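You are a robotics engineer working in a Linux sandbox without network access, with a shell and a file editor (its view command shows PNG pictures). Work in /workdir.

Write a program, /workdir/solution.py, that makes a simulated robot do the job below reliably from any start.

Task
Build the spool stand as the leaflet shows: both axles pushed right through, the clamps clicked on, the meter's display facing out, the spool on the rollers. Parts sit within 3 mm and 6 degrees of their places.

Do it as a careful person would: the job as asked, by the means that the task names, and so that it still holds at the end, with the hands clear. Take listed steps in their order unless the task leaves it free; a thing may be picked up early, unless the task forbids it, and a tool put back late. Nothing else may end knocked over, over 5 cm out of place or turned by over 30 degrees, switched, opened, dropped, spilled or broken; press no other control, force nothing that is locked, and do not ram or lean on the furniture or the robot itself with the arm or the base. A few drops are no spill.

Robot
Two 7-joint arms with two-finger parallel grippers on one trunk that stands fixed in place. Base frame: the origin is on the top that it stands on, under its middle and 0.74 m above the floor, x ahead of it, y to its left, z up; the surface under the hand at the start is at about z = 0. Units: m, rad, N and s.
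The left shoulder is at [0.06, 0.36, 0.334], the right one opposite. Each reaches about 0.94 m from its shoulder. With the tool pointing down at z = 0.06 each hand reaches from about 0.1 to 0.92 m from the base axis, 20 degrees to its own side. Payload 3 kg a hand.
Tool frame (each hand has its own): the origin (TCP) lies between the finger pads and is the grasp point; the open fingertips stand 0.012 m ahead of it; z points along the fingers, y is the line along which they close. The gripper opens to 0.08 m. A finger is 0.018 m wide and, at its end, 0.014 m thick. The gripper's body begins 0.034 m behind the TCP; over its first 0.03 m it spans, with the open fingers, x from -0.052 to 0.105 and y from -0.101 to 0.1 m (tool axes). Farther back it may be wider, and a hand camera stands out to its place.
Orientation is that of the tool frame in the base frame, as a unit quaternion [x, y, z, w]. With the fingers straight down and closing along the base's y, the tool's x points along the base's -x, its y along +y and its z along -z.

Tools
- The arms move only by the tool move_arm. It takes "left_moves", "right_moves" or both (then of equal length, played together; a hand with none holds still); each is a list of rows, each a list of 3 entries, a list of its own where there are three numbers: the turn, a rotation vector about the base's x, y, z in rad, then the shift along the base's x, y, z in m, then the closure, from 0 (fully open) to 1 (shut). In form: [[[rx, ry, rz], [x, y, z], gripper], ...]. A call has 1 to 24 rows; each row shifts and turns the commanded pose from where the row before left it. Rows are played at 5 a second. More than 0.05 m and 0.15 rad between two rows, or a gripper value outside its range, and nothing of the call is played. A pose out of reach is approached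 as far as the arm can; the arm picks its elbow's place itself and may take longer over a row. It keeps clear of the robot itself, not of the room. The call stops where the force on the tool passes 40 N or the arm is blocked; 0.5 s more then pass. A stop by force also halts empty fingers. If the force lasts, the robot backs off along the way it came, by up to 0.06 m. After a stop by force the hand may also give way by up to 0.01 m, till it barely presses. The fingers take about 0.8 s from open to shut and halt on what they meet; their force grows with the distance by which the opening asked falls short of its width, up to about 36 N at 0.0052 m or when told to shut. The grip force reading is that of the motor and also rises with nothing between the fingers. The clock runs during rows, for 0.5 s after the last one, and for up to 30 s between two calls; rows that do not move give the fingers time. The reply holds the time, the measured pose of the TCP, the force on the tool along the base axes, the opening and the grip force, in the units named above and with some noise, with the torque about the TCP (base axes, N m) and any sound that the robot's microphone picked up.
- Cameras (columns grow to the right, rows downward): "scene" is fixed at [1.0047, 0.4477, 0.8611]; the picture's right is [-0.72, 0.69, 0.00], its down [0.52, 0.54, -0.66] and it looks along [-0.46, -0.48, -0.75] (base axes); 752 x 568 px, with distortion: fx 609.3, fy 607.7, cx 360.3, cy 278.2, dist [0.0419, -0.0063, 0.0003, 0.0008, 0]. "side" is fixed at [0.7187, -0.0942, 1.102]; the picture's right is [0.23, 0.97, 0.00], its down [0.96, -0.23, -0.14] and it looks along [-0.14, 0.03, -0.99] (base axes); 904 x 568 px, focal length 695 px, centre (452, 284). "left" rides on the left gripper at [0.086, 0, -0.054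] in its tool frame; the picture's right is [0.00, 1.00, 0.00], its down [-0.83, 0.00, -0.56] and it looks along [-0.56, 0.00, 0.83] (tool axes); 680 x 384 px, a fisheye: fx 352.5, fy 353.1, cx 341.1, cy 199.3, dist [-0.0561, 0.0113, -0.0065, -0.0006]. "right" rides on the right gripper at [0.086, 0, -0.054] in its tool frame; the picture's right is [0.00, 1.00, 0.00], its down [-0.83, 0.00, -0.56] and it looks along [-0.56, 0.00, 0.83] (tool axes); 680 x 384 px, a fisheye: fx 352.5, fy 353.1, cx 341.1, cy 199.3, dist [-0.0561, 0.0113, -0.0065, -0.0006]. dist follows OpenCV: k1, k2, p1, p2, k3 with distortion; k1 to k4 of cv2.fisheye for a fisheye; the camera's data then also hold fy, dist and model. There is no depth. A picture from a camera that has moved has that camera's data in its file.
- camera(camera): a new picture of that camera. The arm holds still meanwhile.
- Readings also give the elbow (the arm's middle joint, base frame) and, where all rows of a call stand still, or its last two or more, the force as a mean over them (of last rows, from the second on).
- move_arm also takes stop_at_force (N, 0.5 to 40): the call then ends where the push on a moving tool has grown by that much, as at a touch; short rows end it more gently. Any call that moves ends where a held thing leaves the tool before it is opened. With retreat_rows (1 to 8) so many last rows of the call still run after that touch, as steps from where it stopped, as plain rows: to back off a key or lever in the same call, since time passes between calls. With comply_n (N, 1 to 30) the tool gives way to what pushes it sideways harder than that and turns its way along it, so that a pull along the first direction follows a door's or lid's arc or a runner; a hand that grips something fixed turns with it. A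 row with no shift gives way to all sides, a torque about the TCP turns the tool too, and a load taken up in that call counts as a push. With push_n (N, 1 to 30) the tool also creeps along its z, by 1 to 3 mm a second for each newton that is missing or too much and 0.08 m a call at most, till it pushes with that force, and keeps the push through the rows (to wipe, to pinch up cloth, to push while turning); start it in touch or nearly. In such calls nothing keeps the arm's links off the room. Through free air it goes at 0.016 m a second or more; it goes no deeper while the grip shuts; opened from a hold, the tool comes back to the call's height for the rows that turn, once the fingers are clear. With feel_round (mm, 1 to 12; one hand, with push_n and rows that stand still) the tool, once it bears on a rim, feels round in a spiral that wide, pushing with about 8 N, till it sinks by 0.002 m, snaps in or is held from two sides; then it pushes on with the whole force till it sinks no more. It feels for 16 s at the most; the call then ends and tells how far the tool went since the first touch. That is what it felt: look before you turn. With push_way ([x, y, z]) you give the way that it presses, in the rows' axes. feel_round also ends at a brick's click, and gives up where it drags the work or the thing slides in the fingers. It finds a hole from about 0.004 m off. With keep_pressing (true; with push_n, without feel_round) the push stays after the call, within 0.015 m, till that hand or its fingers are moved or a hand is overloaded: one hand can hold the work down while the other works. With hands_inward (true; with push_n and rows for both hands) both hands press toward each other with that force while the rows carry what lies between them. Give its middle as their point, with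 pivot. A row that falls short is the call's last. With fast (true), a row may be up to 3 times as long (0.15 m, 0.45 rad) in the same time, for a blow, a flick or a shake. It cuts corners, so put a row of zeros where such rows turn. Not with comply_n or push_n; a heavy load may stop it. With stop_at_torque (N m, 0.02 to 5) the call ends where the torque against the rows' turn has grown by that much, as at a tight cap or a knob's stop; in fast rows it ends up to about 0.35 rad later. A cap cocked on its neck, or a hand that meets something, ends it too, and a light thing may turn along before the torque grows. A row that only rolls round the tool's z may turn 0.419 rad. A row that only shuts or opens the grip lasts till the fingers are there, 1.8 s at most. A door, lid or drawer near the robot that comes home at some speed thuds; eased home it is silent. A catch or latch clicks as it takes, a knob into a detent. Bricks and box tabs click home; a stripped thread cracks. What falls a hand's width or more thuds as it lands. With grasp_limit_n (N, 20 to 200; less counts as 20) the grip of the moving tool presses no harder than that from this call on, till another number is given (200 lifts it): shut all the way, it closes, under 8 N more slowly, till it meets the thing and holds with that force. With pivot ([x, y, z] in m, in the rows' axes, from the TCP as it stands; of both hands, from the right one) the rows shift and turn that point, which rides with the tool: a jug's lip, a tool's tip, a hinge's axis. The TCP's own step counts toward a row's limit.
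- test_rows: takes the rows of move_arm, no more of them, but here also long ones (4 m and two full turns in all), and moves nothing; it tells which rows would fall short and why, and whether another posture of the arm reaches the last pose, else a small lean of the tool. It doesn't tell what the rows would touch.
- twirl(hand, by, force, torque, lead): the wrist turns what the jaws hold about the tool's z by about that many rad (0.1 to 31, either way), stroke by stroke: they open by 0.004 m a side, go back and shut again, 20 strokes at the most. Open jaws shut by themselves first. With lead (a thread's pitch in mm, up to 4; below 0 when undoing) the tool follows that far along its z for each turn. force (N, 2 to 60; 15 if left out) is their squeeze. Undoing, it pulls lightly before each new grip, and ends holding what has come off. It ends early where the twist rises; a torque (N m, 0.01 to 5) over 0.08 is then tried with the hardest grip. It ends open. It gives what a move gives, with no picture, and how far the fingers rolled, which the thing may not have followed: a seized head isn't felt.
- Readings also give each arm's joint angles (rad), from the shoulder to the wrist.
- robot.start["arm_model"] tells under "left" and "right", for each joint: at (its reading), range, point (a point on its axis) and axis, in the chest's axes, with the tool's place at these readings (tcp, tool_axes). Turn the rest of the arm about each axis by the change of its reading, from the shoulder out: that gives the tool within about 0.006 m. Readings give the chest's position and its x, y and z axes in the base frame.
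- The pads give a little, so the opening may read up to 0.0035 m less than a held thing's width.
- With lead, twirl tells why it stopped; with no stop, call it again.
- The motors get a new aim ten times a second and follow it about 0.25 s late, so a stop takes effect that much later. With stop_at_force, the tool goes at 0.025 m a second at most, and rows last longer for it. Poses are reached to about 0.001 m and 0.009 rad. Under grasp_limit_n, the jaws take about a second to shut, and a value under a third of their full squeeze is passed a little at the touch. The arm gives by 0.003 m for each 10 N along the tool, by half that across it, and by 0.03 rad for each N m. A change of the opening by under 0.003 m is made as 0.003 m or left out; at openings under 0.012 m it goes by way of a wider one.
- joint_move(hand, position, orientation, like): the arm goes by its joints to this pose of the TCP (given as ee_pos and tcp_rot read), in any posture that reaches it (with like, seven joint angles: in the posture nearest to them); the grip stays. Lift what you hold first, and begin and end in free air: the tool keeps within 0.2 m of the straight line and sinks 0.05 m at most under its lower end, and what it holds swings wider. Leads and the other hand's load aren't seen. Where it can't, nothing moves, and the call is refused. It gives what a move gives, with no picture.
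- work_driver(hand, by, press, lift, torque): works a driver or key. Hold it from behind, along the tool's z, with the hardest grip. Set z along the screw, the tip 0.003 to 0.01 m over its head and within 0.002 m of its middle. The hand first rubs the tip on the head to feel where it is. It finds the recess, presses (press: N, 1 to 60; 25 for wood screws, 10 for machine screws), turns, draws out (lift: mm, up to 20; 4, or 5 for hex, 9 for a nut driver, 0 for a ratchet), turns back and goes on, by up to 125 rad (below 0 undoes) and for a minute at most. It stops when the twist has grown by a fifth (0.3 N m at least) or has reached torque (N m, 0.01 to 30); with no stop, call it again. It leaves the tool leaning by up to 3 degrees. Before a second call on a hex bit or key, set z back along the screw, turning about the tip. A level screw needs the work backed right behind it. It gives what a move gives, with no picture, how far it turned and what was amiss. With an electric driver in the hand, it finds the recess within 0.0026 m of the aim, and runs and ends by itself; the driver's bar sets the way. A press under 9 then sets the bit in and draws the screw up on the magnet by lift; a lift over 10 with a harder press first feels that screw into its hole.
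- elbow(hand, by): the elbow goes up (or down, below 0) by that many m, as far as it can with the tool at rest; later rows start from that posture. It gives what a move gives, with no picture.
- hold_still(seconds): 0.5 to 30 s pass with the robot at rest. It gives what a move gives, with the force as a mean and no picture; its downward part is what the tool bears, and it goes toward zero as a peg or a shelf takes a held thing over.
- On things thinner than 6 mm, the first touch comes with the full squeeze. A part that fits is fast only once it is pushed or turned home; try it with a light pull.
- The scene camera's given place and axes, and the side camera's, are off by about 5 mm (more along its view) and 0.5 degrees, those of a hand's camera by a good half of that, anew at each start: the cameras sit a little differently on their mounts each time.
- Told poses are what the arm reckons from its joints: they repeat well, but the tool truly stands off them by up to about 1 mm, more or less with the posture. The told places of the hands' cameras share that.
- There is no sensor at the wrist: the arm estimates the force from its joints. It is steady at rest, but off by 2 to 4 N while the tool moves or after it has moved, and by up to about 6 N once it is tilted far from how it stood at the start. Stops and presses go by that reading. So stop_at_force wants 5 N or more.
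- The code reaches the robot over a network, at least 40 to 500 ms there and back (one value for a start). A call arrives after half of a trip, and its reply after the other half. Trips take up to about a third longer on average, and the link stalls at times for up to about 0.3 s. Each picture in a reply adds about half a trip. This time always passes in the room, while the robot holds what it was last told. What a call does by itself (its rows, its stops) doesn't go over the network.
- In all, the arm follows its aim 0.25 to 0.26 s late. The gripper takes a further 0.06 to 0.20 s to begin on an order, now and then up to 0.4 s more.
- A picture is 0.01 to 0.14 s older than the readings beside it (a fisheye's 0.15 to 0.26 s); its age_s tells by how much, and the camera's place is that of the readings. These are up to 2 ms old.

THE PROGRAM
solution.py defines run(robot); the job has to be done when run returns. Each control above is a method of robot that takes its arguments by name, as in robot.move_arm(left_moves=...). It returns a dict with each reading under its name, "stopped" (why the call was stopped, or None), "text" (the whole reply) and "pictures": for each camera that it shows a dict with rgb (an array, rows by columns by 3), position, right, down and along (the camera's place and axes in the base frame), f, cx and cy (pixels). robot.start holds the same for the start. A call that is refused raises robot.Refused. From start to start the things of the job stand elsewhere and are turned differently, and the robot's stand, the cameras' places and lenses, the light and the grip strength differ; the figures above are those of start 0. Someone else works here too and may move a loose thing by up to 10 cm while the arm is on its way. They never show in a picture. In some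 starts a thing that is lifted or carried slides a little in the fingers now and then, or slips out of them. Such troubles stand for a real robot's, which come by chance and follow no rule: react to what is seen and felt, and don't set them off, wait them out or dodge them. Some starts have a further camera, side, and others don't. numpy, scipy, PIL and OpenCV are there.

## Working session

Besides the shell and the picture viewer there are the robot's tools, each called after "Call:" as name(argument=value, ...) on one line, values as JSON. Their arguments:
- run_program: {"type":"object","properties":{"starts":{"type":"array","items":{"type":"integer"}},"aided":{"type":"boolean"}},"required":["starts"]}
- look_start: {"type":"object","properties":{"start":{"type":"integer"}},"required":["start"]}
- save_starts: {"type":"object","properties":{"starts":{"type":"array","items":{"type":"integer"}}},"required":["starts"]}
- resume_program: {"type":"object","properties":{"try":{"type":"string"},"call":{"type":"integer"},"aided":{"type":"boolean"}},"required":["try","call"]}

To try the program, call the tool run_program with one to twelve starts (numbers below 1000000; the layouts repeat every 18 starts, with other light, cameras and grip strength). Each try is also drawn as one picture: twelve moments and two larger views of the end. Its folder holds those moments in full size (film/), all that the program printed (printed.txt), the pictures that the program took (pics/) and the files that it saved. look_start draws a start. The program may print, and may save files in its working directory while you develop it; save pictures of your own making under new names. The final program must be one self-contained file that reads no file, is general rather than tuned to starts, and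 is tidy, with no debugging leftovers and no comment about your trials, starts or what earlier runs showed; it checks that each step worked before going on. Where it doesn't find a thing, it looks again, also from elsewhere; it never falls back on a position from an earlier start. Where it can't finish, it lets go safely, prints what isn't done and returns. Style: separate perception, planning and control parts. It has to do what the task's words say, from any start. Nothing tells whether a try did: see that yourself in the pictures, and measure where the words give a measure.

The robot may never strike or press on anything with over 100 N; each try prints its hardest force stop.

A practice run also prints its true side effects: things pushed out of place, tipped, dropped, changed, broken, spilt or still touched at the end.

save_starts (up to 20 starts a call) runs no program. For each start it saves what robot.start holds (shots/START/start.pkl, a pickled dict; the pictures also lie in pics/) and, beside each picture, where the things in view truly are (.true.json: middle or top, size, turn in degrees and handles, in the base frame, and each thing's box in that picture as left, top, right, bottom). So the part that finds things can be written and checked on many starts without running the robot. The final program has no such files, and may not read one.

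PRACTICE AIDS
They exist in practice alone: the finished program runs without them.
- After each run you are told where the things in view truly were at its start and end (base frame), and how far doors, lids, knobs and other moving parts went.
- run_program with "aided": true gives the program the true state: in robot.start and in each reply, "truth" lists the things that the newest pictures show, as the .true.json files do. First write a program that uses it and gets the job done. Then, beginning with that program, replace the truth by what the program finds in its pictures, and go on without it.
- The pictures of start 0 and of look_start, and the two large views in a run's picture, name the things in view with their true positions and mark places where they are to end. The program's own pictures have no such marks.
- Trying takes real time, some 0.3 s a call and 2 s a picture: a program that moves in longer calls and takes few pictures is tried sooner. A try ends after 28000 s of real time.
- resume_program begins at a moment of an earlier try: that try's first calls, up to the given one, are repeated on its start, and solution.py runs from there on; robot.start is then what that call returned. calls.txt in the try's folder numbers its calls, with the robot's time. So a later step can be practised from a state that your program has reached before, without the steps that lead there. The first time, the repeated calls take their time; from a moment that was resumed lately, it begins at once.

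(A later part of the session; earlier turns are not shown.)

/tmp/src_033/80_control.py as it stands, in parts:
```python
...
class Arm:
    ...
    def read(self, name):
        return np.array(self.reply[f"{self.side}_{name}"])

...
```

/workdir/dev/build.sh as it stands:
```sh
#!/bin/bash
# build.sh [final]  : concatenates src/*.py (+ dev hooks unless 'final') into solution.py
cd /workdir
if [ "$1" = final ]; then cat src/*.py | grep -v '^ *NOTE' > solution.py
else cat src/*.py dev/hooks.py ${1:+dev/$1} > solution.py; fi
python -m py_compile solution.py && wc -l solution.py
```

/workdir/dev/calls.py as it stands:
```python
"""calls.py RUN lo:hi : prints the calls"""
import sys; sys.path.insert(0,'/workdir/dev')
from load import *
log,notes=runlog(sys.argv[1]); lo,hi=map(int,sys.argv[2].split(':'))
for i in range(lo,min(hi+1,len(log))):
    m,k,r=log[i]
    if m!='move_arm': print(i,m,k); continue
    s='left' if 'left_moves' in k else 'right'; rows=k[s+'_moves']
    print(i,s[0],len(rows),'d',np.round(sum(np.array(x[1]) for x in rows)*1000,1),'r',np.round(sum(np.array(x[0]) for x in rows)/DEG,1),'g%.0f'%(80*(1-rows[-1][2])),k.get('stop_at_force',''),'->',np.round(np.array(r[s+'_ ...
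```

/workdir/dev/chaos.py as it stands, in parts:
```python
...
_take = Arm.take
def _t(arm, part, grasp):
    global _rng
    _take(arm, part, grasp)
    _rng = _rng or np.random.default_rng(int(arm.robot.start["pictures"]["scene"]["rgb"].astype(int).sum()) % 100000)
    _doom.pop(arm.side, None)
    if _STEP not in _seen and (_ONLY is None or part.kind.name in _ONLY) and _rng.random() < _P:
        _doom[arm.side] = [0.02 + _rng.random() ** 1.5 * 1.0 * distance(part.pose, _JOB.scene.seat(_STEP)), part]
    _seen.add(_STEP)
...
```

```bash
cd /workdir && cat src/90_job.py
```

```text
# ---------------------------------------------------------------------------------------------
# The job
# ---------------------------------------------------------------------------------------------

# Where on the board the hands look to see all of the bench.
SURVEY = [(-0.09, 0.05), (0.08, 0.17), (-0.09, 0.29), (0.08, 0.41),
          (0.08, -0.41), (-0.09, -0.29), (0.08, -0.17), (-0.09, -0.05)]
# By how many mm a part is set off its reckoned way, try after try, after each look; then it is gripped anew.
NUDGES = np.array([[(0, 0), (0, 1.2), (0, -1.2), (1.2, 0), (-1.2, 0)],
                   [(0, 0), (1.3, 1.3), (-1.3, -1.3), (1.3, -1.3), (-1.3, 1.3)]])
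# How high over the bench a hand travels: with a load, which may slip, and without one.
LOW, HIGH = 0.028, 0.15
# How many moves a step may take before the job is given up.
PATIENCE = 20


class Job:
    def __init__(self, robot):
        self.robot = robot
        self.arms = [Arm(robot, side) for side in ("left", "right")]
        self.scene = Scene([Picture(data) for data in robot.start["pictures"].values()])
        self.vain_hunts = dict.fromkeys(KINDS, 0)

    def other(self, arm):
        return self.arms[arm is self.arms[0]]

    def go(self, arm, goal, floor=LOW, wait=2, onward=()):
        """Takes a hand to a pose over whatever is in the way, if it could then go on through some more poses.

        If it is hindered, it backs off toward the middle.
        """
        arm.aim, obstacles = arm.pose, self.scene.obstacles()
        postures, strains = arm.chain.postures(goal[None], obstacles)
        if not np.isfinite(strains[0]):
            raise Trouble(f"the {arm.side} arm can't reach there")
        route = plan_route(arm, goal, postures[0], obstacles, floor)
        try:
            arm.rehearse([*route, *onward])
            arm.play(route, wait=wait)
        except Blocked:
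            arm.chain.jams.append(postures[0])
            arm.shift(0.05 * unit(carry(self.scene.board, 0.4 * Z) - arm.aim[:3, 3]), step=0.02)
            raise
        if abs(arm.joints[2]) > abs(postures[0, 2]) + 0.3:
            arm.raise_elbow()

    def park(self, arm):
        """Clears a hand away to its own side."""
        if not arm.parked:
            self.go(arm, make_pose((0.48, 0.42 if arm.side == "left" else -0.40, 0.33), DOWN), HIGH, wait=0)
            arm.parked = True

    # Looking

    def look_at(self, target, far, arms=None, **wishes):
        """A picture of a point from above, by an empty hand."""
        arms = [arm for arm in arms or self.arms if not arm.load]
        arm, pose = plan_view(arms, target, far, self.scene.obstacles(), **wishes)
        self.park(self.other(arm))
        self.go(arm, pose, HIGH)
        return arm.look()

    def survey(self):
        """Looks the bench over with both hands, and finds out how their cameras sit."""
        shots = {arm: [(self.robot.start["pictures"][arm.side], tool_at_start(self.robot, arm.side))] for arm in self.arms}
        for x, y in SURVEY:
            target = carry(self.scene.board, (x, y, 0))
            for arm in self.arms[::1 if y > 0 else -1]:
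                with contextlib.suppress(Trouble):
                    _, pose = plan_view([arm], target, 0.41, self.scene.obstacles(), lowest=0.28)
                    self.park(self.other(arm))
                    arm.opening = WIDEST
                    self.go(arm, pose, HIGH)
                    shots[arm].append((arm.photograph(), arm.pose))
                    break
        pictures = []
        for arm in self.arms:
            arm.mount = find_mount(shots[arm])
            NOTE("mount", None, arm.mount, 0, arm.side)
            pictures += [Picture(data, arm.mount, [Body(fingers_shape(WIDEST), tool)]) for data, tool in shots[arm][1:]]
        self.scene.search_all(pictures)
        return pictures

    def look_round(self, place, far, count):
        """Pictures of a place from different sides."""
        pictures = []
        with contextlib.suppress(Trouble):
            for _ in range(count):
                pictures.append(self.look_at(place, far, unlike=pictures))
        return pictures

    def overviews(self, kind):
        """Ever more pictures of where such parts were last, and then of the whole bench; each time with how many
        places in them are worth a closer look."""
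        for part in [part for part in self.scene.lost if part.kind is kind][:-3:-1]:
            pictures = []
            for sides in np.outer(SIGNS, self.scene.board[:3, 1]), np.outer(SIGNS, self.scene.board[:3, 0]):
                for side in sides:
                    with contextlib.suppress(Trouble):
                        pictures.append(self.look_at(part.middle * (1, 1, 0) + 0.03 * Z, 0.33, sides=[side]))
                yield pictures, 2
        yield self.survey(), 5

    def hunt(self, kind):
        """Looks for a missing part, and takes a close look at whatever might be it."""
        scene, missing, seen = self.scene, self.scene.missing(kind), []
        for pictures, count in self.overviews(kind):
            places = likely_places(kind, scene.views(pictures), scene.board, count + len(seen)) if pictures else []
            places = [place for place in places if all(np.linalg.norm(place - other) > 0.025 for other in seen)]
            for place in places[:count]:
                if scene.missing(kind) == missing:
                    seen.append(place)
                    scene.search(kind, self.look_round(place, 0.2 + kind.shape.radius, 3), place)
            if scene.missing(kind) < missing:
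                return
        self.vain_hunts[kind] += 1

    def find_stand(self, picture):
        """Finds the stand in a picture or, if it has moved out of that, in pictures from elsewhere."""
        scene = self.scene
        if not scene.follow_stand([picture]):
            if not scene.search_stand([picture]):
                scene.search_stand(self.look_round(scene.base.middle, 0.35, 2))
            raise Trouble("the stand is not where it was")

    def see_display(self, meter, picture):
        """Looks at both faces of the meter, as far as they can be seen, until its display shows."""
        orient_meter(meter, picture, self.scene.bodies(meter))
        for facing in (meter.pose[:3, 0], -meter.pose[:3, 0]):
            if not meter.display_seen and abs(facing[2]) < 0.7:
                picture = self.look_at(meter.middle, 0.22, sides=[facing])
                self.scene.confirm(meter, [picture], 3)
                orient_meter(meter, picture, self.scene.bodies(meter))

    def show_display(self, arm):
        """Holds the meter up before the other hand's camera, to see which way round it is."""
        meter, viewer = arm.load, self.other(arm)
        for side, spin in itertools.product((1, -1), turns(X, 4)):
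            view = view_pose(METER.shape.middle, 0.2, spin @ turn(swing(SIGHT, -side * X)))
            meeting = plan_meeting(arm, arm.grasp, viewer, Grasp(view, None), meter.shape, self.scene)
            if meeting is not None and not meter.display_seen:
                self.go(arm, meeting @ arm.grasp.pose)
                self.measure_grasp(arm, arm.look())
                self.come_up(viewer, meeting @ view)
                picture, hand = viewer.look(), arm.bodies(arm.pose)[:1]
                meter.pose, found = fit_edges(meter, [picture], hand, (4, 1.5, 4, 1, 3, 1), arm.pose)
                NOTE("shown", meter, meter.pose, found, 0)
                if found > 0.4:
                    orient_meter(meter, picture, hand)
                    arm.grasp = Grasp(invert(meter.pose) @ arm.pose, arm.grasp.grip)
                self.draw_away(viewer)
        if not meter.display_seen:
            raise Trouble("the meter's display is not to be seen")

    def inspect(self, part, step, pictures=()):
        """Takes a part as seated if one of two pictures from different sides shows it so; tells whether one does."""
        scene, pictures = self.scene, list(pictures)
        for count in range(2):
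            if count == len(pictures):
                seat, sides = scene.seat(step), [scene.base.pose[:3, :3] @ side for side in step.shows_from]
                pictures.append(self.look_at(carry(seat, part.shape.middle), 0.2 + part.shape.radius, unlike=pictures, sides=sides))
            self.find_stand(pictures[count])
            if scene.fit_seated(part, step, pictures[count]) and self.is_fast(step):
                scene.put(part, step)
                return True
        return False

    # Handling

    def plan_pick(self, part, step):
        """The reach to pick a part up with: to seat it at once or, failing that, to get it into another grasp."""
        picks, seats = pick_reaches(self.arms, part, self.scene), seat_reaches(self.arms, part, step, self.scene)
        return (plan_direct(picks, seats) or len(part.rests) < 3 and plan_by_board(picks, seats, part, self.scene)
                or (plan_handover(picks, seats, part.shape, self.scene) or [easiest(picks)])[0])

    def look_over(self, part, step):
        """A picture of a part from the side on which a jaw will touch it, if that can be told."""
        far, picture = 0.22 + part.shape.radius, None
        if reach := self.plan_pick(part, step):
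            with contextlib.suppress(Trouble):
                picture = self.look_at(part.middle, far, [reach.arm], sides=np.outer(SIGNS, reach.tool[:3, 1]), lowest=HIGH)
        picture = picture or self.look_at(part.middle, far, lowest=HIGH)
        self.scene.confirm(part, [picture], 4)
        part.pose = squared(part.kind, part.pose, self.scene.board)
        return picture

    def fetch(self, step):
        """Picks up the nearest part for a step, or else whatever lies in the way of that."""
        scene, seat = self.scene, self.scene.seat(step)
        may_sit = self.vain_hunts[step.kind] or any(distance(part.pose, seat) < 0.08 for part in scene.lost[-1:])
        if scene.missing(step.kind) and may_sit and self.inspect(Part(step.kind.shape, seat, step.kind), step):
            return
        if scene.missing(step.kind) and self.vain_hunts[step.kind] < (1 if scene.loose(step.kind) else 3):
            self.hunt(step.kind)
        if not scene.loose(step.kind):
            raise Trouble(f"no {step.kind.name} is to be seen")
        part = min(scene.loose(step.kind), key=lambda part: distance(part.pose, seat))
        if not self.pick_up(part, step):
            other = in_the_way(self.arms, part, scene)
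            if not (other and self.pick_up(other, self.open_steps(other.kind)[0])):
                raise Trouble(f"there is no way to take hold of the {part.kind.name}")

    def pick_up(self, part, step):
        """Picks a part up, unless it turns out to sit in one of its places; tells whether there was a way."""
        scene, overview = self.scene, self.look_over(part, step)
        if part.kind is METER:
            self.see_display(part, overview)
        for other in self.open_steps(part.kind):
            if scene.in_place(part, other) and self.is_fast(other):
                scene.put(part, other)
                return True
        reach = self.plan_pick(part, step)
        if not reach:
            return False
        arm, planned = reach.arm, part.pose
        self.park(self.other(arm))
        arm.opening = reach.opening
        self.go(arm, backed(reach.tool, 0.045), HIGH if arm.parked else LOW,
                onward=[reach.tool, moved(reach.tool, scene.way_out(part))])
        scene.confirm(part, [overview, arm.look()], 2.5)
        if distance(planned, part.pose) > 8 * MM:
            raise Trouble(f"the {part.kind.name} has moved")
        way_out = scene.way_out(part)
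        arm.take(part, reach.grasp, reach.site.twist)
        arm.shift(way_out, step=0.008)
        return True

    def set_down(self, arm, seats=None):
        """Lowers the load on to the board and lets it go, if there is a place for it; tells whether there was."""
        reach = plan_rest(arm, arm.load, arm.grasp, self.scene, seats)
        if reach:
            self.go(arm, moved(reach.tool, 0.03 * Z))
            arm.shift(-0.018 * Z, step=0.01)
            arm.shift(-0.015 * Z, step=1.5 * MM, touch=6)
            arm.load.rests += (arm.load.middle,)
            arm.let_go(reach.opening)
        return bool(reach)

    def lay_aside(self, arm):
        if not self.set_down(arm):
            raise Trouble("there is no place to put it down")

    def regrip(self, arm, step):
        """Gets the load out of a grasp that does not serve: by way of the board, or of the other hand."""
        seats = seat_reaches(self.arms, arm.load, step, self.scene)
        if not (len(arm.load.rests) < 3 and self.set_down(arm, seats) or self.hand_over(arm, seats)):
            self.lay_aside(arm)

    def come_up(self, arm, goal):
        """Brings a hand to the other one, along its fingers."""
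        self.go(arm, backed(goal, 0.075), HIGH, wait=0)
        arm.play([goal], step=0.02, wait=2)

    def draw_away(self, arm):
        arm.shift(-0.075 * arm.aim[:3, 2], step=0.03)
        self.park(arm)

    def hand_over(self, giver, seats):
        """Passes a part to the other hand, if that one can take it in a way to seat it; tells whether it could."""
        part, taker = giver.load, self.other(giver)
        plan = plan_handover([Reach(giver, giver.grasp, giver.pose, 0.0, None)], seats, part.shape, self.scene)
        if not plan:
            return False
        _, reach, meeting = plan
        self.go(giver, meeting @ giver.grasp.pose)
        if self.measure_grasp(giver, giver.look()) > 2.5 * MM:
            raise Trouble(f"the {part.kind.name} has slid in the hand")
        taker.opening = opening_for(reach.grasp.grip.width, 6)
        self.come_up(taker, backed(part.pose @ reach.grasp.pose, 0.045))
        try:
            part.pose, _ = fit_edges(part, [taker.look()], giver.bodies(giver.pose)[:1], (2, 2, 2, 1, 1, 1))
            NOTE("hand", part, part.pose, _, 0)
            taker.take(part, reach.grasp)
        except Trouble:
            self.draw_away(taker)
            raise
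        giver.load = None
        giver.let_go(opening_for(giver.grasp.grip.width, 6))
        self.draw_away(giver)
        return True

    def measure_grasp(self, arm, picture):
        """Finds a hand's load in its own picture; gives how far that is from where it was thought to be."""
        part, before = arm.load, arm.load.corners
        self.scene.fit_load(part, picture, arm.pose)
        arm.grasp = Grasp(invert(part.pose) @ arm.pose, arm.grasp.grip)
        return np.linalg.norm(part.corners - before, axis=1).max()

    def take_bearings(self, arm):
        """Finds the stand and the hand's load in one picture."""
        picture = arm.look()
        self.find_stand(picture)
        self.measure_grasp(arm, picture)

    def line_up(self, arm, step):
        """Holds a part over its place; gives the reach that seats it, or None if the hand's grasp has none."""
        for count in range(5):
            reach = plan_seat(arm, step, self.scene)
            view = reach and moved(reach.tool, step.rise * Z)
            if not reach or count and distance(view, arm.pose) < 8 * MM and angle(view, arm.pose) < 5 * DEG:
                return reach
            self.go(arm, view)
            self.take_bearings(arm)
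        arm.misses += 1
        raise Trouble(f"the {step.kind.name} does not stay put in the hand")

    def insert(self, arm, step, reach):
        """Takes a part into its place; if it does not go in, it is drawn out again."""
        part, axes = arm.load, self.scene.base.pose[:3, :3]
        way = axes @ step.way
        entry = moved(reach.tool, -way * (step.depth - step.drop + 2) * MM)
        over = moved(entry, (arm.aim - entry)[2, 3] * Z)
        arm.play([over, moved(entry, -way * 3 * MM)], step=0.02, wait=1)
        for nudge in NUDGES[arm.misses] @ (axes[:, 0], np.cross(way, axes[:, 0])) * MM:
            arm.settle(moved(entry, nudge), way, 0.6 * MM)
            outside = arm.aim
            arrived = arm.push(reach.tool, way, step)
            if arrived and self.followed(arm, step):
                if step.clicks:
                    arm.press()
                if self.is_fast(step):
                    return self.release(arm, step, reach.opening)
            arm.play([outside], step=0.008, wait=1)
            if arrived:
                break
        arm.misses += 1
        arm.play([over], step=0.02)
        raise Trouble(f"the {part.kind.name} did not go in")

    def followed(self, arm, step):
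        """Whether a part has gone into its place with the hand, and has not been pushed back between the pads."""
        picture = arm.look()
        self.scene.follow_stand([picture])
        self.scene.fit_load(arm.load, picture, arm.pose)
        return self.scene.in_place(arm.load, step, step.drop + step.slack / 2)

    def is_fast(self, step):
        """Whether a step's click has been heard, if it needs one."""
        return not step.clicks or sum(arm.snaps for arm in self.arms) > sum(part.step.clicks for part in self.scene.seated)

    def release(self, arm, step, opening):
        """Lets a part go in its place, and sees that it sits there."""
        part = arm.load
        arm.let_go(opening)
        if not self.inspect(part, step, [arm.look()]):
            raise Trouble(f"the {part.kind.name} does not sit in its place")

    def advance(self, step):
        """Makes the next move that a step needs, from how things stand."""
        arm = next((arm for arm in self.arms if arm.load), None)
        if arm:
            self.park(self.other(arm))
        if not self.scene.base:
            self.hunt(BASE)
        elif not arm:
            self.fetch(step)
        elif arm.load.kind is not step.kind:
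            self.lay_aside(arm)
        elif not arm.load.oriented:
            self.show_display(arm)
        elif arm.misses < len(NUDGES) and (reach := self.line_up(arm, step)):
            self.insert(arm, step, reach)
        else:
            self.regrip(arm, step)

    def done(self, step):
        return any(part.step is step for part in self.scene.parts)

    def open_steps(self, kind):
        return [step for step in STEPS if step.kind is kind and not self.done(step)]

    def carry_out(self, step):
        for _ in range(PATIENCE):
            try:
                self.advance(step)
            except Trouble as trouble:
                print(f"{step.kind.name}: {trouble}")
                NOTE("trouble", None, None, 0, str(trouble))
                if isinstance(trouble, Slip):
                    self.scene.forget(trouble.part)
            if self.done(step):
                return
        raise Trouble(f"the {step.kind.name} could not be put in")

    def build(self):
        self.survey()
        for kind in filter(self.scene.missing, KINDS):
            self.hunt(kind)
        for step in STEPS:
            while not self.done(step):
                self.carry_out(step)

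    def stand_back(self):
        """Puts down what is held, and takes the hands away."""
        for arm in sorted(self.arms, key=lambda arm: bool(arm.load)):
            for _ in range(3):
                with contextlib.suppress(Trouble):
                    if arm.load:
                        self.set_down(arm)
                    self.park(arm)


def run(robot):
    job = Job(robot)
    try:
        job.build()
    except Trouble as trouble:
        print(f"Stopped: {trouble}. Not done:", ", ".join(step.kind.name for step in STEPS if not job.done(step)))
    finally:
        job.stand_back()
```

```bash
cd /workdir && python - <<'E'
s=open('dev/chaos.py').read()
s=s.replace("def _t(arm, part, grasp):","def _t(arm, part, grasp, twist=0.0):").replace("    _take(arm, part, grasp)\n","    _take(arm, part, grasp, twist)\n")
open('dev/chaos.py','w').write(s)
E
cat src/80_control.py; cat dev/hooks.py; dev/build.sh chaos.py
```

```text
# ---------------------------------------------------------------------------------------------
# Control
# ---------------------------------------------------------------------------------------------

def tool_at_start(robot, side):
    return make_pose(robot.start[f"{side}_ee_pos"], Rotation.from_quat(robot.start[f"{side}_tcp_rot"]).as_matrix())


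class Blocked(Trouble):
    """An arm can't get to where it is sent."""


class Slip(Trouble):
    """A part has left the hand."""

    def __init__(self, part):
        super().__init__(f"the {part.kind.name} slipped out of the hand")
        self.part = part


class Arm:
    """One arm with its gripper and camera, and the part that it holds."""

    def __init__(self, robot, side):
        start = robot.start
        self.robot, self.side, self.reply = robot, side, start
        chest = make_pose(start["chest position"], Rotation.from_matrix(start["chest axes"]).as_matrix().T)
        self.chain = Chain(start["arm_model"][side], chest)
        self.aim, self.opening, self.mount = self.pose, WIDEST, np.eye(4)
        self.load, self.grasp, self.misses, self.snaps, self.parked = None, None, 0, 0, False

    def read(self, name):
        return np.array(self.reply[f"{self.side}_{name}"])

    @property
    def pose(self):
        return make_pose(self.read("ee_pos"), Rotation.from_quat(self.read("tcp_rot")).as_matrix())

    @property
    def joints(self):
        return self.read("joint angles")

    @property
    def width(self):
        return float(self.read("grip_width")) / MM

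    @property
    def holds(self):
        """Whether the jaws stand as far apart as the grasp is wide."""
        return 0.6 * self.grasp.grip.width < self.width < self.grasp.grip.width + 3

    def bodies(self, pose):
        """The hand and its load with the tool at a pose."""
        hand = Body(hand_shape(round(max(self.width, self.opening))), pose)
        return [hand, Body(self.load.shape, pose @ invert(self.grasp.pose))] if self.load else [hand]

    def ask(self, name, **arguments):
        try:
            return getattr(self.robot, name)(**arguments)
        except self.robot.Refused as refusal:
            raise Trouble(f"the robot refused: {refusal}") from refusal

    def command(self, name, **arguments):
        self.reply = self.ask(name, **arguments)
        self.snaps += "snap" in self.reply["text"]

    def rehearse(self, poses):
        """Makes sure that the robot could take the tool through poses."""
        poses = [self.aim, *poses[::-1][::1 + len(poses) // 24][::-1]]
        rows = [[turn_between(start, end).tolist(), (end - start)[:3, 3].tolist(), 1 - self.opening / WIDEST]
                for start, end in zip(poses, poses[1:])]
        if "would fall short" in self.ask("test_rows", **{f"{self.side}_moves": rows})["text"]:
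            raise Blocked(f"the {self.side} arm would fall short")

    def raise_elbow(self):
        self.command("elbow", hand=self.side, by=0.3)

    def photograph(self):
        return self.ask("camera", camera=self.side)["pictures"][self.side]

    def look(self):
        return Picture(self.photograph(), self.mount, [Body(fingers_shape(round(self.width)), self.pose)])

    def play(self, poses, step=0.045, wait=0, touch=None):
        """Moves the tool through poses. With `touch` (N) it stops at a touch, and tells whether it got through."""
        rows, closure = [], 1 - self.opening / WIDEST
        for start, end in zip([self.aim, *poses], poses):
            rotation, shift = turn_between(start, end), (end - start)[:3, 3]
            count = int(np.ceil(max(np.linalg.norm(shift) / step, np.linalg.norm(rotation) / 0.14) - 1e-6))
            rows += [[(rotation / count).tolist(), (shift / count).tolist(), closure] for _ in range(count)]
        rows += [[[0, 0, 0], [0, 0, 0], closure]] * wait
        stopped, options, self.parked = None, {"stop_at_force": touch} if touch else {}, False
        while rows and not stopped:
            self.command("move_arm", **{f"{self.side}_moves": rows[:24]}, **options)
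            rows, stopped = rows[24:], self.reply["stopped"]
        self.aim = poses[-1] if len(poses) else self.aim
        fell_short = distance(self.aim, self.pose) > 0.02
        if stopped or fell_short:
            self.aim = self.pose
        if self.load:
            self.load.pose = self.pose @ invert(self.grasp.pose)
            if not self.holds or "left the tool" in (stopped or ""):
                part, self.load = self.load, None
                raise Slip(part)
        if stopped and not (touch and "as much as was asked" in stopped):
            raise Blocked(f"the {self.side} arm was {stopped}")
        if fell_short and not stopped:
            raise Blocked(f"the {self.side} arm fell short")
        return not stopped

    def shift(self, vector, **options):
        return self.play([moved(self.aim, vector)], **options)

    def settle(self, goal, way, within):
        """Corrects the aim until the tool and its load read as being in line with a pose."""
        marks = carry(invert(self.pose), self.load.corners) if self.load else np.zeros((1, 3))
        for _ in range(5):
            shift, rotation = (goal - self.pose)[:3, 3], turn_between(self.pose, goal)
            if np.linalg.norm(np.cross(carry(goal, marks) - carry(self.pose, marks), way), axis=1).max() < within:
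                return
            rotation *= np.abs(rotation) > 0.35 * DEG
            self.play([moved(self.aim, 0.8 * (shift - way * (shift @ way)), 0.6 * rotation)], wait=1)

    def set_jaws(self, opening):
        self.opening = opening
        self.play([], wait=2)

    def take(self, part, grasp, twist=0.0):
        """Closes in on a part from a little way back, and grips it, which turns it by the twist."""
        goal, opening = moved(part.pose @ grasp.pose, rotation=twist * Z), self.opening
        self.play([backed(goal, 0.03)], step=0.01, wait=1)
        self.settle(goal, goal[:3, 2], 0.7 * MM)
        self.shift(goal[:3, 2] * (goal[:3, 2] @ (goal - self.pose)[:3, 3]), step=0.004, wait=1, touch=8)
        if distance(self.pose, goal) < 3.5 * MM:
            part.pose = goal @ invert(grasp.pose)
            self.grasp = grasp.as_measured(part, self.pose)
            self.set_jaws(0)
            if self.holds:
                self.load, self.misses = part, 0
                part.held, part.missed = True, ()
                return
        part.missed += (goal,)
        self.let_go(opening)
        raise Trouble(f"the {self.side} hand missed the {part.kind.name}")

    def push(self, goal, way, step):
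        """Pushes the load along a way, as a step asks; tells whether the tool got to its goal."""
        def short():
            return way @ (goal - self.pose)[:3, 3] / MM

        self.shift((short() + step.beyond) * MM * way, step=step.pace * MM, wait=1, touch=step.touch)
        NOTE("push", self.load, self.load.pose, short(), (self.reply["stopped"], self.read("force"), invert(goal) @ self.pose))
        return short() < step.slack

    def press(self):
        """Presses the load down firmly, and eases off again."""
        self.shift(-18 * MM * Z, step=1.5 * MM, touch=28)
        NOTE("click", self.load, self.load.pose, self.snaps, (self.reply["stopped"], self.read("force")))
        self.play([self.pose], wait=1)

    def let_go(self, opening):
        """Opens the jaws and draws back along the fingers."""
        if self.load:
            self.load.held, self.load = False, None
        self.set_jaws(opening)
        self.shift(-0.045 * self.aim[:3, 2], step=0.012, wait=2)


# ---- development hooks (not part of the final program)
import pickle as _pk, traceback as _tb, time as _tm
_LOG = []; _NOTES = []
def _pack(r):
    r = dict(r)
    r["pictures"] = {k: dict(v, rgb=cv2.imencode(".png", np.asarray(v["rgb"]), [cv2.IMWRITE_PNG_COMPRESSION, 1])[1]) for k, v in (r.get("pictures") or {}).items()}
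    return r
class _Rec:
    def __init__(s, robot):
        s._r = robot; s.start = robot.start; s.Refused = robot.Refused; _LOG.append(("start", {}, _pack(robot.start)))
    def __getattr__(s, n):
        def f(**k):
            r = getattr(s._r, n)(**k); _LOG.append((n, k, _pack(r))); return r
        return f
def NOTE(what, part, pose, a, b):
    _NOTES.append((len(_LOG) - 1, what, part and part.kind.name, None if pose is None else pose.copy(), a, b))
_run = run
def run(robot):
    t = _tm.process_time()
    try: _run(_Rec(robot))
    except Exception: print(_tb.format_exc()[-900:])
    finally:
        _pk.dump((_LOG, _NOTES), open("log.pkl", "wb"))
        print("calls", len(_LOG) - 1, "pics", sum(c[0] == "camera" for c in _LOG), "cpu %.0f" % (_tm.process_time() - t))
_work_on = Job.advance
def _state(job):
    s = job.scene
    return dict(board=s.board, leaflet=[b.pose for b in s.leaflet], parked=[a.parked for a in job.arms],
                parts=[(p.kind.name, p.pose.copy(), p.step and STEPS.index(p.step), p.held, p.display_seen) for p in s.parts],
                arms=[({k: v for k, v in a.reply.items() if k.startswith(a.side)}, a.aim, a.opening, a.mount, a.load and s.parts.index(a.load),
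                       a.load and (a.grasp.pose, next(i for i, g in enumerate(a.load.kind.grips) if g is a.grasp.grip))) for a in job.arms])
_BEGAN = {}; _SAID = set()
def print(*a, _p=print):
    if a not in _SAID: _p(*a)
    _SAID.add(a)
def _w(job, step):
    if len(_LOG) - _BEGAN.setdefault(step, len(_LOG)) > 260: raise Exception("dev: too many calls in step %d" % STEPS.index(step))
    try: _work_on(job, step)
    finally: _NOTES.append((len(_LOG) - 1, "state", None, None, STEPS.index(step), _state(job)))
Job.advance = _w
2292 solution.py
```

Call:
run_program(starts=[87,88], aided=true)

```text
start 87: the program ran to its end; ended at 1297 s after 475 calls; force stops 0; side effects: none; picture: runs/036_start87/film.png
truly, at the start (base frame, m): side cheek middle [0.55, -0.455, 0.027], turned 90.0 degrees; side cheek middle [0.55, -0.393, 0.027], turned 90.0 degrees; red bearing middle [0.589, -0.315, 0.019], turned 0.0 degrees; red bearing middle [0.589, -0.255, 0.019], turned 0.0 degrees; red bearing middle [0.519, -0.315, 0.019], turned 0.0 degrees; red bearing middle [0.519, -0.255, 0.019], turned 0.0 degrees; flanged roller middle [0.429, -0.285, 0.026], turned 0.0 degrees; knobbed axle middle [0.594, 0.172, 0.021], turned 0.0 degrees; flanged roller middle [0.359, -0.285, 0.026], turned 0.0 degrees; knobbed axle middle [0.534, 0.172, 0.021], turned 0.0 degrees; desiccant cartridge middle [0.57, -0.185, 0.022], turned 90.0 degrees; humidity meter middle [0.579, 0.346, 0.024], turned 37.0 degrees; filament guide middle [0.42, -0.185, 0.048], turned 90.0 degrees; sample spool middle [0.41, 0.27, 0.08], turned -142.0 degrees; bearing clamp middle [0.395, -0.455, 0.022], turned 90.0 degrees; bearing clamp middle [0.395, -0.393, 0.022], turned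 90.0 degrees
truly, at the end (base frame, m): side cheek middle [0.503, -0.133, 0.019], turned -90.0 degrees; side cheek middle [0.5, -0.024, 0.037], turned -90.0 degrees; red bearing middle [0.589, -0.315, 0.019], turned 0.0 degrees; red bearing middle [0.589, -0.255, 0.019], turned 0.0 degrees; red bearing middle [0.519, -0.315, 0.019], turned 0.0 degrees; red bearing middle [0.519, -0.255, 0.019], turned 0.0 degrees; flanged roller middle [0.429, -0.285, 0.026], turned 0.0 degrees; knobbed axle middle [0.595, 0.172, 0.021], turned 0.0 degrees; flanged roller middle [0.359, -0.285, 0.026], turned 0.0 degrees; knobbed axle middle [0.535, 0.172, 0.021], turned 0.0 degrees; desiccant cartridge middle [0.5, -0.06, 0.032], turned 90.0 degrees; humidity meter middle [0.579, 0.346, 0.024], turned 37.0 degrees; filament guide middle [0.42, -0.185, 0.048], turned 90.0 degrees; sample spool middle [0.41, 0.27, 0.08], turned -124.0 degrees; bearing clamp middle [0.395, -0.455, 0.022], turned 90.0 degrees; bearing clamp middle [0.395, -0.393, 0.022], turned 90.0 degrees
cheek: the cheek is not where it was
cheek: the left hand missed the cheek
cheek: there is no way to take hold of the cheek
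Traceback (most recent call last):
  File "solution.py", line 2232, in run
    try: _run(_Rec(robot))
         ~~~~^^^^^^^^^^^^^
  File "solution.py", line 2206, in run
    job.build()
    ~~~~~~~~~^^
  File "solution.py", line 2191, in build
    self.carry_out(step)
    ~~~~~~~~~~~~~~^^^^^^
  File "solution.py", line 2290, in _co
    _carry_out(job, step)
    ~~~~~~~~~~^^^^^^^^^^^
  File "solution.py", line 2175, in carry_out
    self.advance(step)
    ~~~~~~~~~~~~^^^^^^
  File "solution.py", line 2249, in _w
    if len(_LOG) - _BEGAN.setdefault(step, len(_LOG)) > 260: raise Exception("dev: too many calls in step %d" % STEPS.index(step))
                                                             ^^^^^^^^^^^^^^^^^^^^^^^^^^^^^^^^^^^^^^^^^^^^^^^^^^^^^^^^^^^^^^^^^^^^^
Exception: dev: too many calls in step 2

calls 475 pics 78 cpu 513

start 88: the program ran to its end; ended at 1552 s after 733 calls; force stops 0; side effects: none; picture: runs/036_start88/film.png
truly, at the start (base frame, m): side cheek middle [0.816, -0.215, 0.027], turned -145.0 degrees; side cheek middle [0.702, -0.207, 0.027], turned 135.0 degrees; red bearing middle [0.675, -0.124, 0.019], turned 45.0 degrees; red bearing middle [0.632, -0.082, 0.019], turned 45.0 degrees; red bearing middle [0.625, -0.174, 0.019], turned 45.0 degrees; red bearing middle [0.583, -0.131, 0.019], turned 45.0 degrees; flanged roller middle [0.54, -0.216, 0.026], turned 45.0 degrees; knobbed axle middle [0.334, 0.224, 0.021], turned 45.0 degrees; flanged roller middle [0.491, -0.266, 0.026], turned 45.0 degrees; knobbed axle middle [0.292, 0.181, 0.021], turned 45.0 degrees; desiccant cartridge middle [0.569, -0.046, 0.022], turned 135.0 degrees; humidity meter middle [0.298, 0.359, 0.007], turned 139.0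 degrees; filament guide middle [0.463, -0.152, 0.048], turned 135.0 degrees; sample spool middle [0.134, 0.163, 0.08], turned -89.0 degrees; bearing clamp middle [0.637, -0.36, 0.022], turned 135.0 degrees; bearing clamp middle [0.593, -0.317, 0.022], turned 135.0 degrees
truly, at the end (base frame, m): side cheek middle [0.457, -0.032, 0.036], turned 135.0 degrees; side cheek middle [0.406, 0.018, 0.036], turned 135.0 degrees; red bearing middle [0.486, -0.004, 0.052], turned 45.0 degrees; red bearing middle [0.434, 0.047, 0.052], turned 46.0 degrees; red bearing middle [0.429, -0.061, 0.052], turned 45.0 degrees; red bearing middle [0.377, -0.01, 0.052], turned 45.0 degrees; flanged roller middle [0.402, -0.036, 0.051], turned 45.0 degrees; knobbed axle middle [0.457, 0.024, 0.051], turned 46.0 degrees; flanged roller middle [0.46, 0.022, 0.051], turned 46.0 degrees; knobbed axle middle [0.4, -0.033, 0.051], turned 44.0 degrees; desiccant cartridge middle [0.432, -0.008, 0.032], turned 135.0 degrees; humidity meter middle [0.49, 0.051, 0.034], turned 135.0 degrees; filament guide middle [0.371, -0.067, 0.058], turned 135.0 degrees; sample spool middle [0.431, -0.007, 0.122], turned -125.0 degrees; bearing clamp middle [0.457, -0.032, 0.058], turned 135.0 degrees; bearing clamp middle [0.406, 0.018, 0.058], turned 135.0 degrees
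meter: the meter is not where it was
meter: the meter has slid in the hand
calls 733 pics 140 cpu 289
```

```bash
cd /workdir && export OMP_NUM_THREADS=1 && python dev/story.py 036_start87 2 | cut -c1-200 | head -60
```

```text
   218 confirm cheek 0.87 0.99 T[ 550 -455   27] y90 t0 e[-0.2  0.7 -0.6]
   222 confirm cheek 0.79 0.97 T[ 550 -455   27] y90 t0 e[ 0.1  1.  -0.4]
   227 grip r Y12 spot(40, 0, 29) pose[ 40.   0.  37.   0. 180.   0.]
   229 drop 0
   229 trouble the cheek slipped out of the hand
   233 seated cheek 0.46  T[ 503 -133   19] y-90 t108 e[-0.2 38.1 17.2]
   238 seated cheek 0.45  T[ 503 -133   19] y-90 t108 e[-4.3 36.4 17.5]
   265 found cheek 0.67  T[ 503 -133   19] y-90 t108 e[-0.2  1.4 -1.7]
   270 confirm cheek 0.91 0.99 T[ 503 -133   19] y-90 t108 e[-0.4  1.1  0.3]
   270 misfit [  6.9  18.9 105.3]
   277 confirm cheek 0.67 0.99 T[ 503 -133   19] y-90 t108 e[-0.6 -0.2  0.4]
   282 trouble the left hand missed the cheek
   288 confirm cheek 0.92 0.98 T[ 503 -133   19] y-90 t108 e[-0.4  1.5  0.4]
   288 misfit [  7.1  18.6 105.5]
   294 confirm cheek 0.74 1.00 T[ 503 -133   19] y-90 t108 e[-0.7 -0.6  0.2]
   300 trouble the left hand missed the cheek
   306 confirm cheek 0.93 1.00 T[ 503 -133   19] y-90 t108 e[-0.2  1.1  0.4]
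   306 misfit [  7.   18.9 105.4]
   306 trouble there is no way to take hold of the cheek
   309 confirm cheek 0.92 1.00 T[ 503 -133   19] y-90 t108 e[-0.   1.3  0.1]
   309 misfit [  6.7  18.8 105.3]
   315 confirm cheek 0.73 0.98 T[ 503 -133   19] y-90 t108 e[-0.3 -0.2 -0. ]
   320 trouble the left hand missed the cheek
   326 confirm cheek 0.91 0.99 T[ 503 -133   19] y-90 t108 e[-0.1  1.2  0.4]
   326 misfit [  7.   18.9 105.3]
   332 confirm cheek 0.75 0.99 T[ 503 -133   19] y-90 t108 e[-0.4 -0.3  0.3]
   337 trouble the left hand missed the cheek
   343 confirm cheek 0.90 1.00 T[ 503 -133   19] y-90 t108 e[-0.1  1.1  0.2]
   343 misfit [  6.8  18.9 105.3]
   343 trouble there is no way to take hold of the cheek
   346 confirm cheek 0.91 1.00 T[ 503 -133   19] y-90 t108 e[0.2 1.3 0.5]
   346 misfit [  7.1  18.9 105.3]
   353 confirm cheek 0.87 1.00 T[ 503 -133   19] y-90 t108 e[0.2 1.4 0.2]
   358 trouble the left hand missed the cheek
   365 confirm cheek 0.92 1.00 T[ 503 -133   19] y-90 t108 e[-0.2  1.1  0.3]
   365 misfit [  6.9  18.9 105.3]
   371 confirm cheek 0.70 0.98 T[ 503 -133   19] y-90 t108 e[-0.5 -0.2  0. ]
   377 trouble the left hand missed the cheek
   383 confirm cheek 0.91 1.00 T[ 503 -133   19] y-90 t108 e[-0.1  1.3  0.3]
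   383 misfit [  6.9  18.8 105.4]
   390 confirm cheek 0.89 0.99 T[ 503 -133   19] y-90 t108 e[0.  1.5 0.2]
   395 trouble the left hand missed the cheek
   401 confirm cheek 0.91 1.00 T[ 503 -133   19] y-90 t108 e[-0.1  1.3  0.2]
   401 misfit [  6.8  18.8 105.5]
   407 confirm cheek 0.74 0.98 T[ 503 -133   19] y-90 t108 e[-0.4 -0.4  0. ]
   411 trouble the left hand missed the cheek
   417 confirm cheek 0.91 0.99 T[ 503 -133   19] y-90 t108 e[-0.1  1.2  0.3]
   417 misfit [  6.9  18.9 105.2]
   424 confirm cheek 0.88 1.00 T[ 503 -133   19] y-90 t108 e[ 0.   1.4 -0.1]
   428 trouble the left hand missed the cheek
   434 confirm cheek 0.90 1.00 T[ 503 -133   19] y-90 t108 e[-0.   1.   0.3]
   434 misfit [  7.   19.1 105.4]
   440 confirm cheek 0.73 0.97 T[ 503 -133   19] y-90 t108 e[-0.3 -0.5 -0.3]
   445 trouble the left hand missed the cheek
   451 confirm cheek 0.90 0.98 T[ 503 -133   19] y-90 t108 e[-0.1  1.4  0.4]
   451 misfit [  7.   18.7 105.4]
   458 confirm cheek 0.86 1.00 T[ 503 -133   19] y-90 t108 e[-0.1  1.5 -0.1]
   463 trouble the left hand missed the cheek
   470 confirm cheek 0.92 1.00 T[ 503 -133   19] y-90 t108 e[-0.3  1.1  0.3]
   470 misfit [  7.   18.9 105.4]
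```

View /workdir/runs/036_start87/film.png

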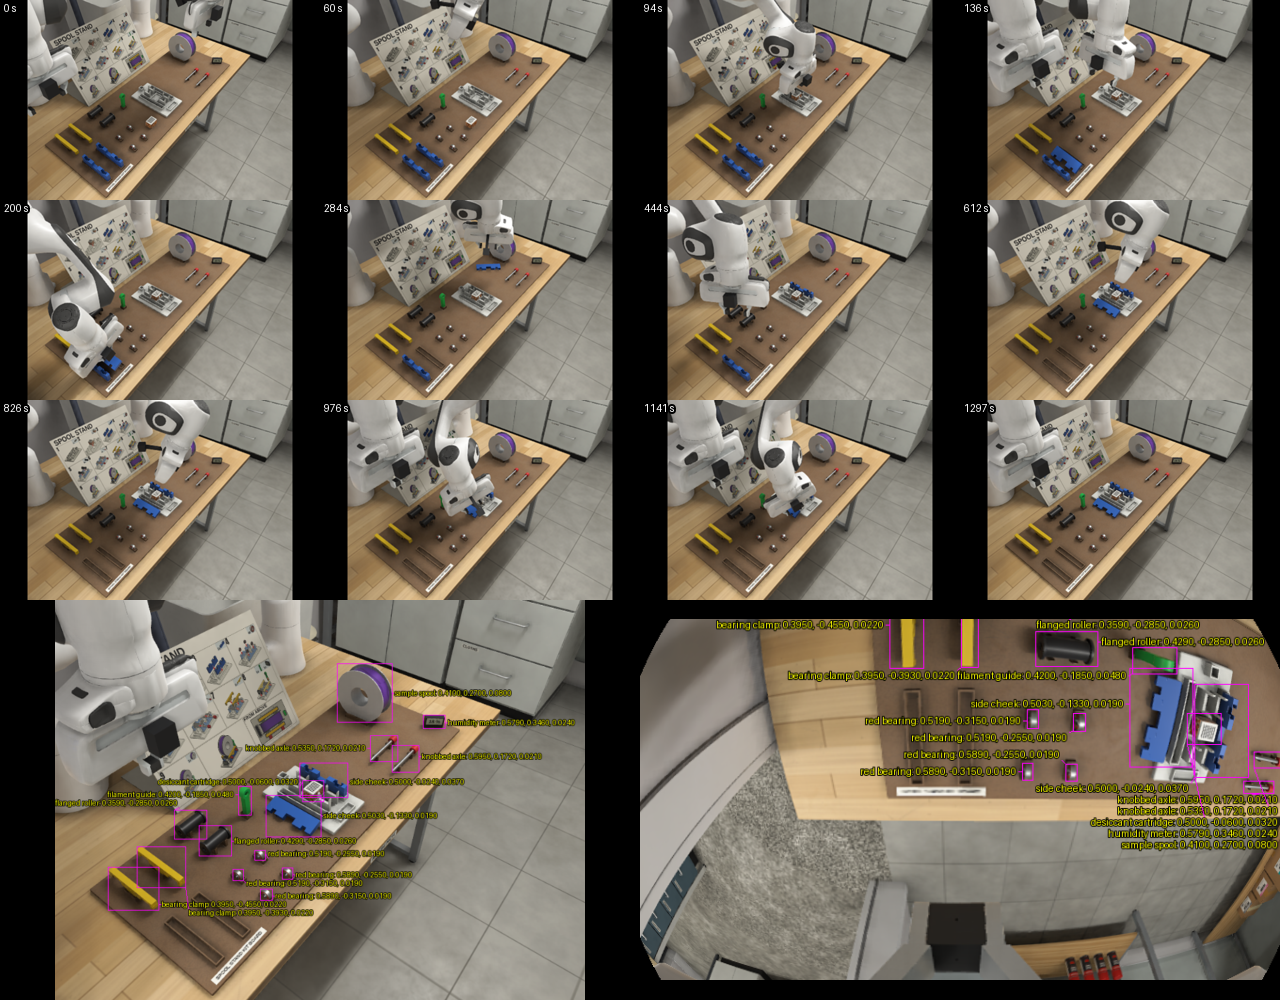

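```bash
cd /workdir && export OMP_NUM_THREADS=1 && python dev/calls.py 036_start87 272:301 | cut -c1-220; python dev/calls.py 036_start87 354:359 | cut -c1-220; python dev/calls.py 036_start87 407:412 | cut -c1-220
```

```text
272 r 13 d [ -62.8 -291.7  115.1] r [  6.6 -24.  -29.4] g0  -> [ 480.1 -400.6  330.5] F [-1.6, 1.5, -0.2] w0.0  
273 test_rows {'left_moves': [[[0.004649701019014563, 0.005490310003187454, -0.014384067774737844], [0.0027780549081191652, -0.0217904779370916, 0.0], 0.3125], [[0.01147300076664217, 0.010243882826176607, -0.033367917739
274 l 24 d [  66.7 -523.  -151.2] r [ 13.2  -2.3 -23. ] g55  -> [ 546.3 -102.8  178.7] F [0.0, -1.7, -0.7] w54.6  
275 l 7 d [   5.6  -43.6 -105.9] r [ 1.1 -1.4 -2.3] g55  -> [ 552.4 -146.5   73. ] F [-0.9, -1.1, 0.0] w54.6  
276 elbow {'hand': 'left', 'by': 0.3}
277 camera {'camera': 'left'}
278 l 3 d [  1.5   1.6 -15. ] r [ 1.1 -0.   0. ] g55  -> [ 553.9 -145.3   57.8] F [-0.2, -2.0, -0.3] w54.6  
279 l 2 d [-0.6  1.1  0.2] r [0. 0. 0.] g55  -> [ 552.9 -144.1   58.7] F [0.0, -1.4, 0.5] w54.6  
280 l 9 d [  3.4   7.9 -29.2] r [0. 0. 0.] g55 8 -> [ 555.7 -138.    33.1] F [-1.3, -2.5, 1.0] w54.6 stopped in row 9 (left hand): the force  
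281 l 2 d [0 0 0] r [0. 0. 0.] g55  -> [ 555.7 -138.    33.1] F [-1.1, -2.4, 0.5] w54.6  
282 l 6 d [ -5.2 -11.9  43.1] r [0. 0. 0.] g55  -> [ 550.5 -149.5   76.1] F [-1.1, -1.0, 0.9] w54.6  
283 test_rows {'left_moves': [[[0.0013742903726308656, 0.00818244560374333, 0.012277898270468214], [-0.0027115384615384874, 0.021903846153846163, 0.10400000000000004], 0.3125], [[-0.0030662916802085558, 0.012918623229262
284 l 24 d [-56.9 460.  214.8] r [-10.1   4.5  20.1] g55  -> [492.9 310.4 291.3] F [-1.2, -1.6, 0.2] w54.6  
285 l 5 d [-13.6 109.5  39.1] r [-5.3 -2.1  5.3] g55  -> [480.1 419.1 330.6] F [0.1, -1.6, -0.6] w54.6  
286 test_rows {'right_moves': [[[0.0, 0.0, 0.0], [0.0, 0.0, 0.0], 1.0], [[-0.004708526793250465, 0.03232519562955947, 0.037581860620669594], [0.004726719779014066, 0.02231214098465889, -0.008730872389533795], 1.0], [[-0.
287 r 15 d [  61.4  290.1 -113.5] r [-6.7 23.8 29.6] g0  -> [ 541.5 -109.9  217.5] F [-2.7, 0.9, 1.2] w0.0  
288 camera {'camera': 'right'}
289 test_rows {'right_moves': [[[0.0, 0.0, 0.0], [0.0, 0.0, 0.0], 1.0], [[0.009070562074919264, -0.031575342852096365, -0.034955426606114406], [-0.004730769230769205, -0.022315384615384626, 0.00865384615384615], 1.0], [[
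290 r 13 d [ -61.5 -290.1  112.5] r [  6.6 -24.3 -29.3] g0  -> [ 480.4 -399.8  330.5] F [-0.8, 1.0, 1.1] w0.0  
291 test_rows {'left_moves': [[[0.0, 0.0, 0.0], [0.0, 0.0, 0.0], 0.3125], [[0.035306630883400816, 0.008275734841129078, -0.029402864573422977], [0.005681620753940686, -0.045148013154942435, -0.01027286953403983], 0.3125]
292 l 24 d [  68.2 -541.8 -150.5] r [ 14.5  -2.5 -24.2] g55  -> [ 547.4 -122.7  180.2] F [-1.4, -1.8, 0.3] w54.6  
293 l 6 d [   2.8  -22.6 -106.3] r [ 0.1 -0.2 -1. ] g55  -> [ 550.1 -145.6   73.3] F [-1.2, -1.9, -0.4] w54.6  
294 camera {'camera': 'left'}
295 l 3 d [  2.    1.3 -15.4] r [0.6 0.6 0.1] g55  -> [ 552.3 -144.3   58.1] F [-1.9, -1.9, 1.3] w54.6  
296 l 2 d [0.6 0.3 0.1] r [0. 0. 0.] g55  -> [ 552.3 -144.3   58.2] F [-1.6, -1.9, 0.9] w54.6  
297 l 2 d [0.6 0.3 0.1] r [0. 0. 0.] g55  -> [ 553.4 -143.5   58.2] F [-1.8, -1.8, 1.5] w54.6  
298 l 9 d [  3.2   7.4 -28.6] r [0. 0. 0.] g55 8 -> [ 556.4 -137.4   33.6] F [-1.3, -0.7, 1.0] w54.6 stopped in row 9 (left hand): the force  
299 l 2 d [0 0 0] r [0. 0. 0.] g55  -> [ 556.4 -137.5   33.6] F [-1.1, -0.4, 0.2] w54.6  
300 l 6 d [ -5.  -11.3  43.3] r [0. 0. 0.] g55  -> [ 551.2 -148.8   76.3] F [-1.1, -0.9, -0.4] w54.6  
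301 test_rows {'left_moves': [[[0.0008406835980602127, 0.005413737718591515, 0.010778842786247259], [-0.0027384615384615785, 0.02187692307692307, 0.10400000000000004], 0.3125], [[-0.0010124368020906944, 0.011357571044395
354 l 3 d [  0.7   2.6 -14.4] r [ 1.4 -1.5 -0. ] g55  -> [ 553.6 -144.    58. ] F [-0.3, -1.2, 0.5] w54.6  
355 l 2 d [-0.3  1.   0.2] r [0. 0. 0.] g55  -> [ 552.8 -143.1   58.4] F [-0.6, -2.1, 1.1] w54.6  
356 l 9 d [  3.9   7.9 -28.5] r [0. 0. 0.] g55 8 -> [ 557.  -136.7   33.3] F [-2.2, -2.3, 6.5] w54.6  
357 l 2 d [0 0 0] r [0. 0. 0.] g55  -> [ 557.  -136.7   33.3] F [-2.1, -2.5, 6.8] w54.6  
358 l 6 d [ -5.9 -11.9  43. ] r [0. 0. 0.] g55  -> [ 551.  -146.9   71.9] F [-1.1, -0.2, 0.7] w54.6  
359 test_rows {'left_moves': [[[-0.019454420642618424, -0.02346699512017098, 0.13032513865607723], [-0.0027307692307692033, 0.021803846153846146, 0.10785384615384618], 0.3125], [[-0.032411343682779675, -0.047188559213031
407 camera {'camera': 'left'}
408 l 3 d [  1.6   1.9 -15. ] r [0.3 0.3 0.1] g55  -> [ 553.8 -143.    57.8] F [-0.6, -0.9, 1.0] w54.6  
409 l 9 d [  3.2   7.3 -28.4] r [0. 0. 0.] g55 8 -> [ 556.7 -136.9   33.8] F [0.0, -0.5, 2.1] w54.6 stopped in row 9 (left hand): the force  
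410 l 2 d [0 0 0] r [0. 0. 0.] g55  -> [ 556.7 -137.    33.8] F [0.1, -0.7, 1.6] w54.6  
411 l 6 d [ -5.  -11.2  43.3] r [0. 0. 0.] g55  -> [ 551.1 -147.7   76.5] F [-0.2, -0.4, -0.4] w54.6  
412 test_rows {'left_moves': [[[-0.0019599700462017006, 0.0043895942001625325, 0.010790996227839716], [-0.002734615384615391, 0.021834615384615397, 0.10400000000000005], 0.3125], [[-0.005105630006417019, 0.01288274904072
```

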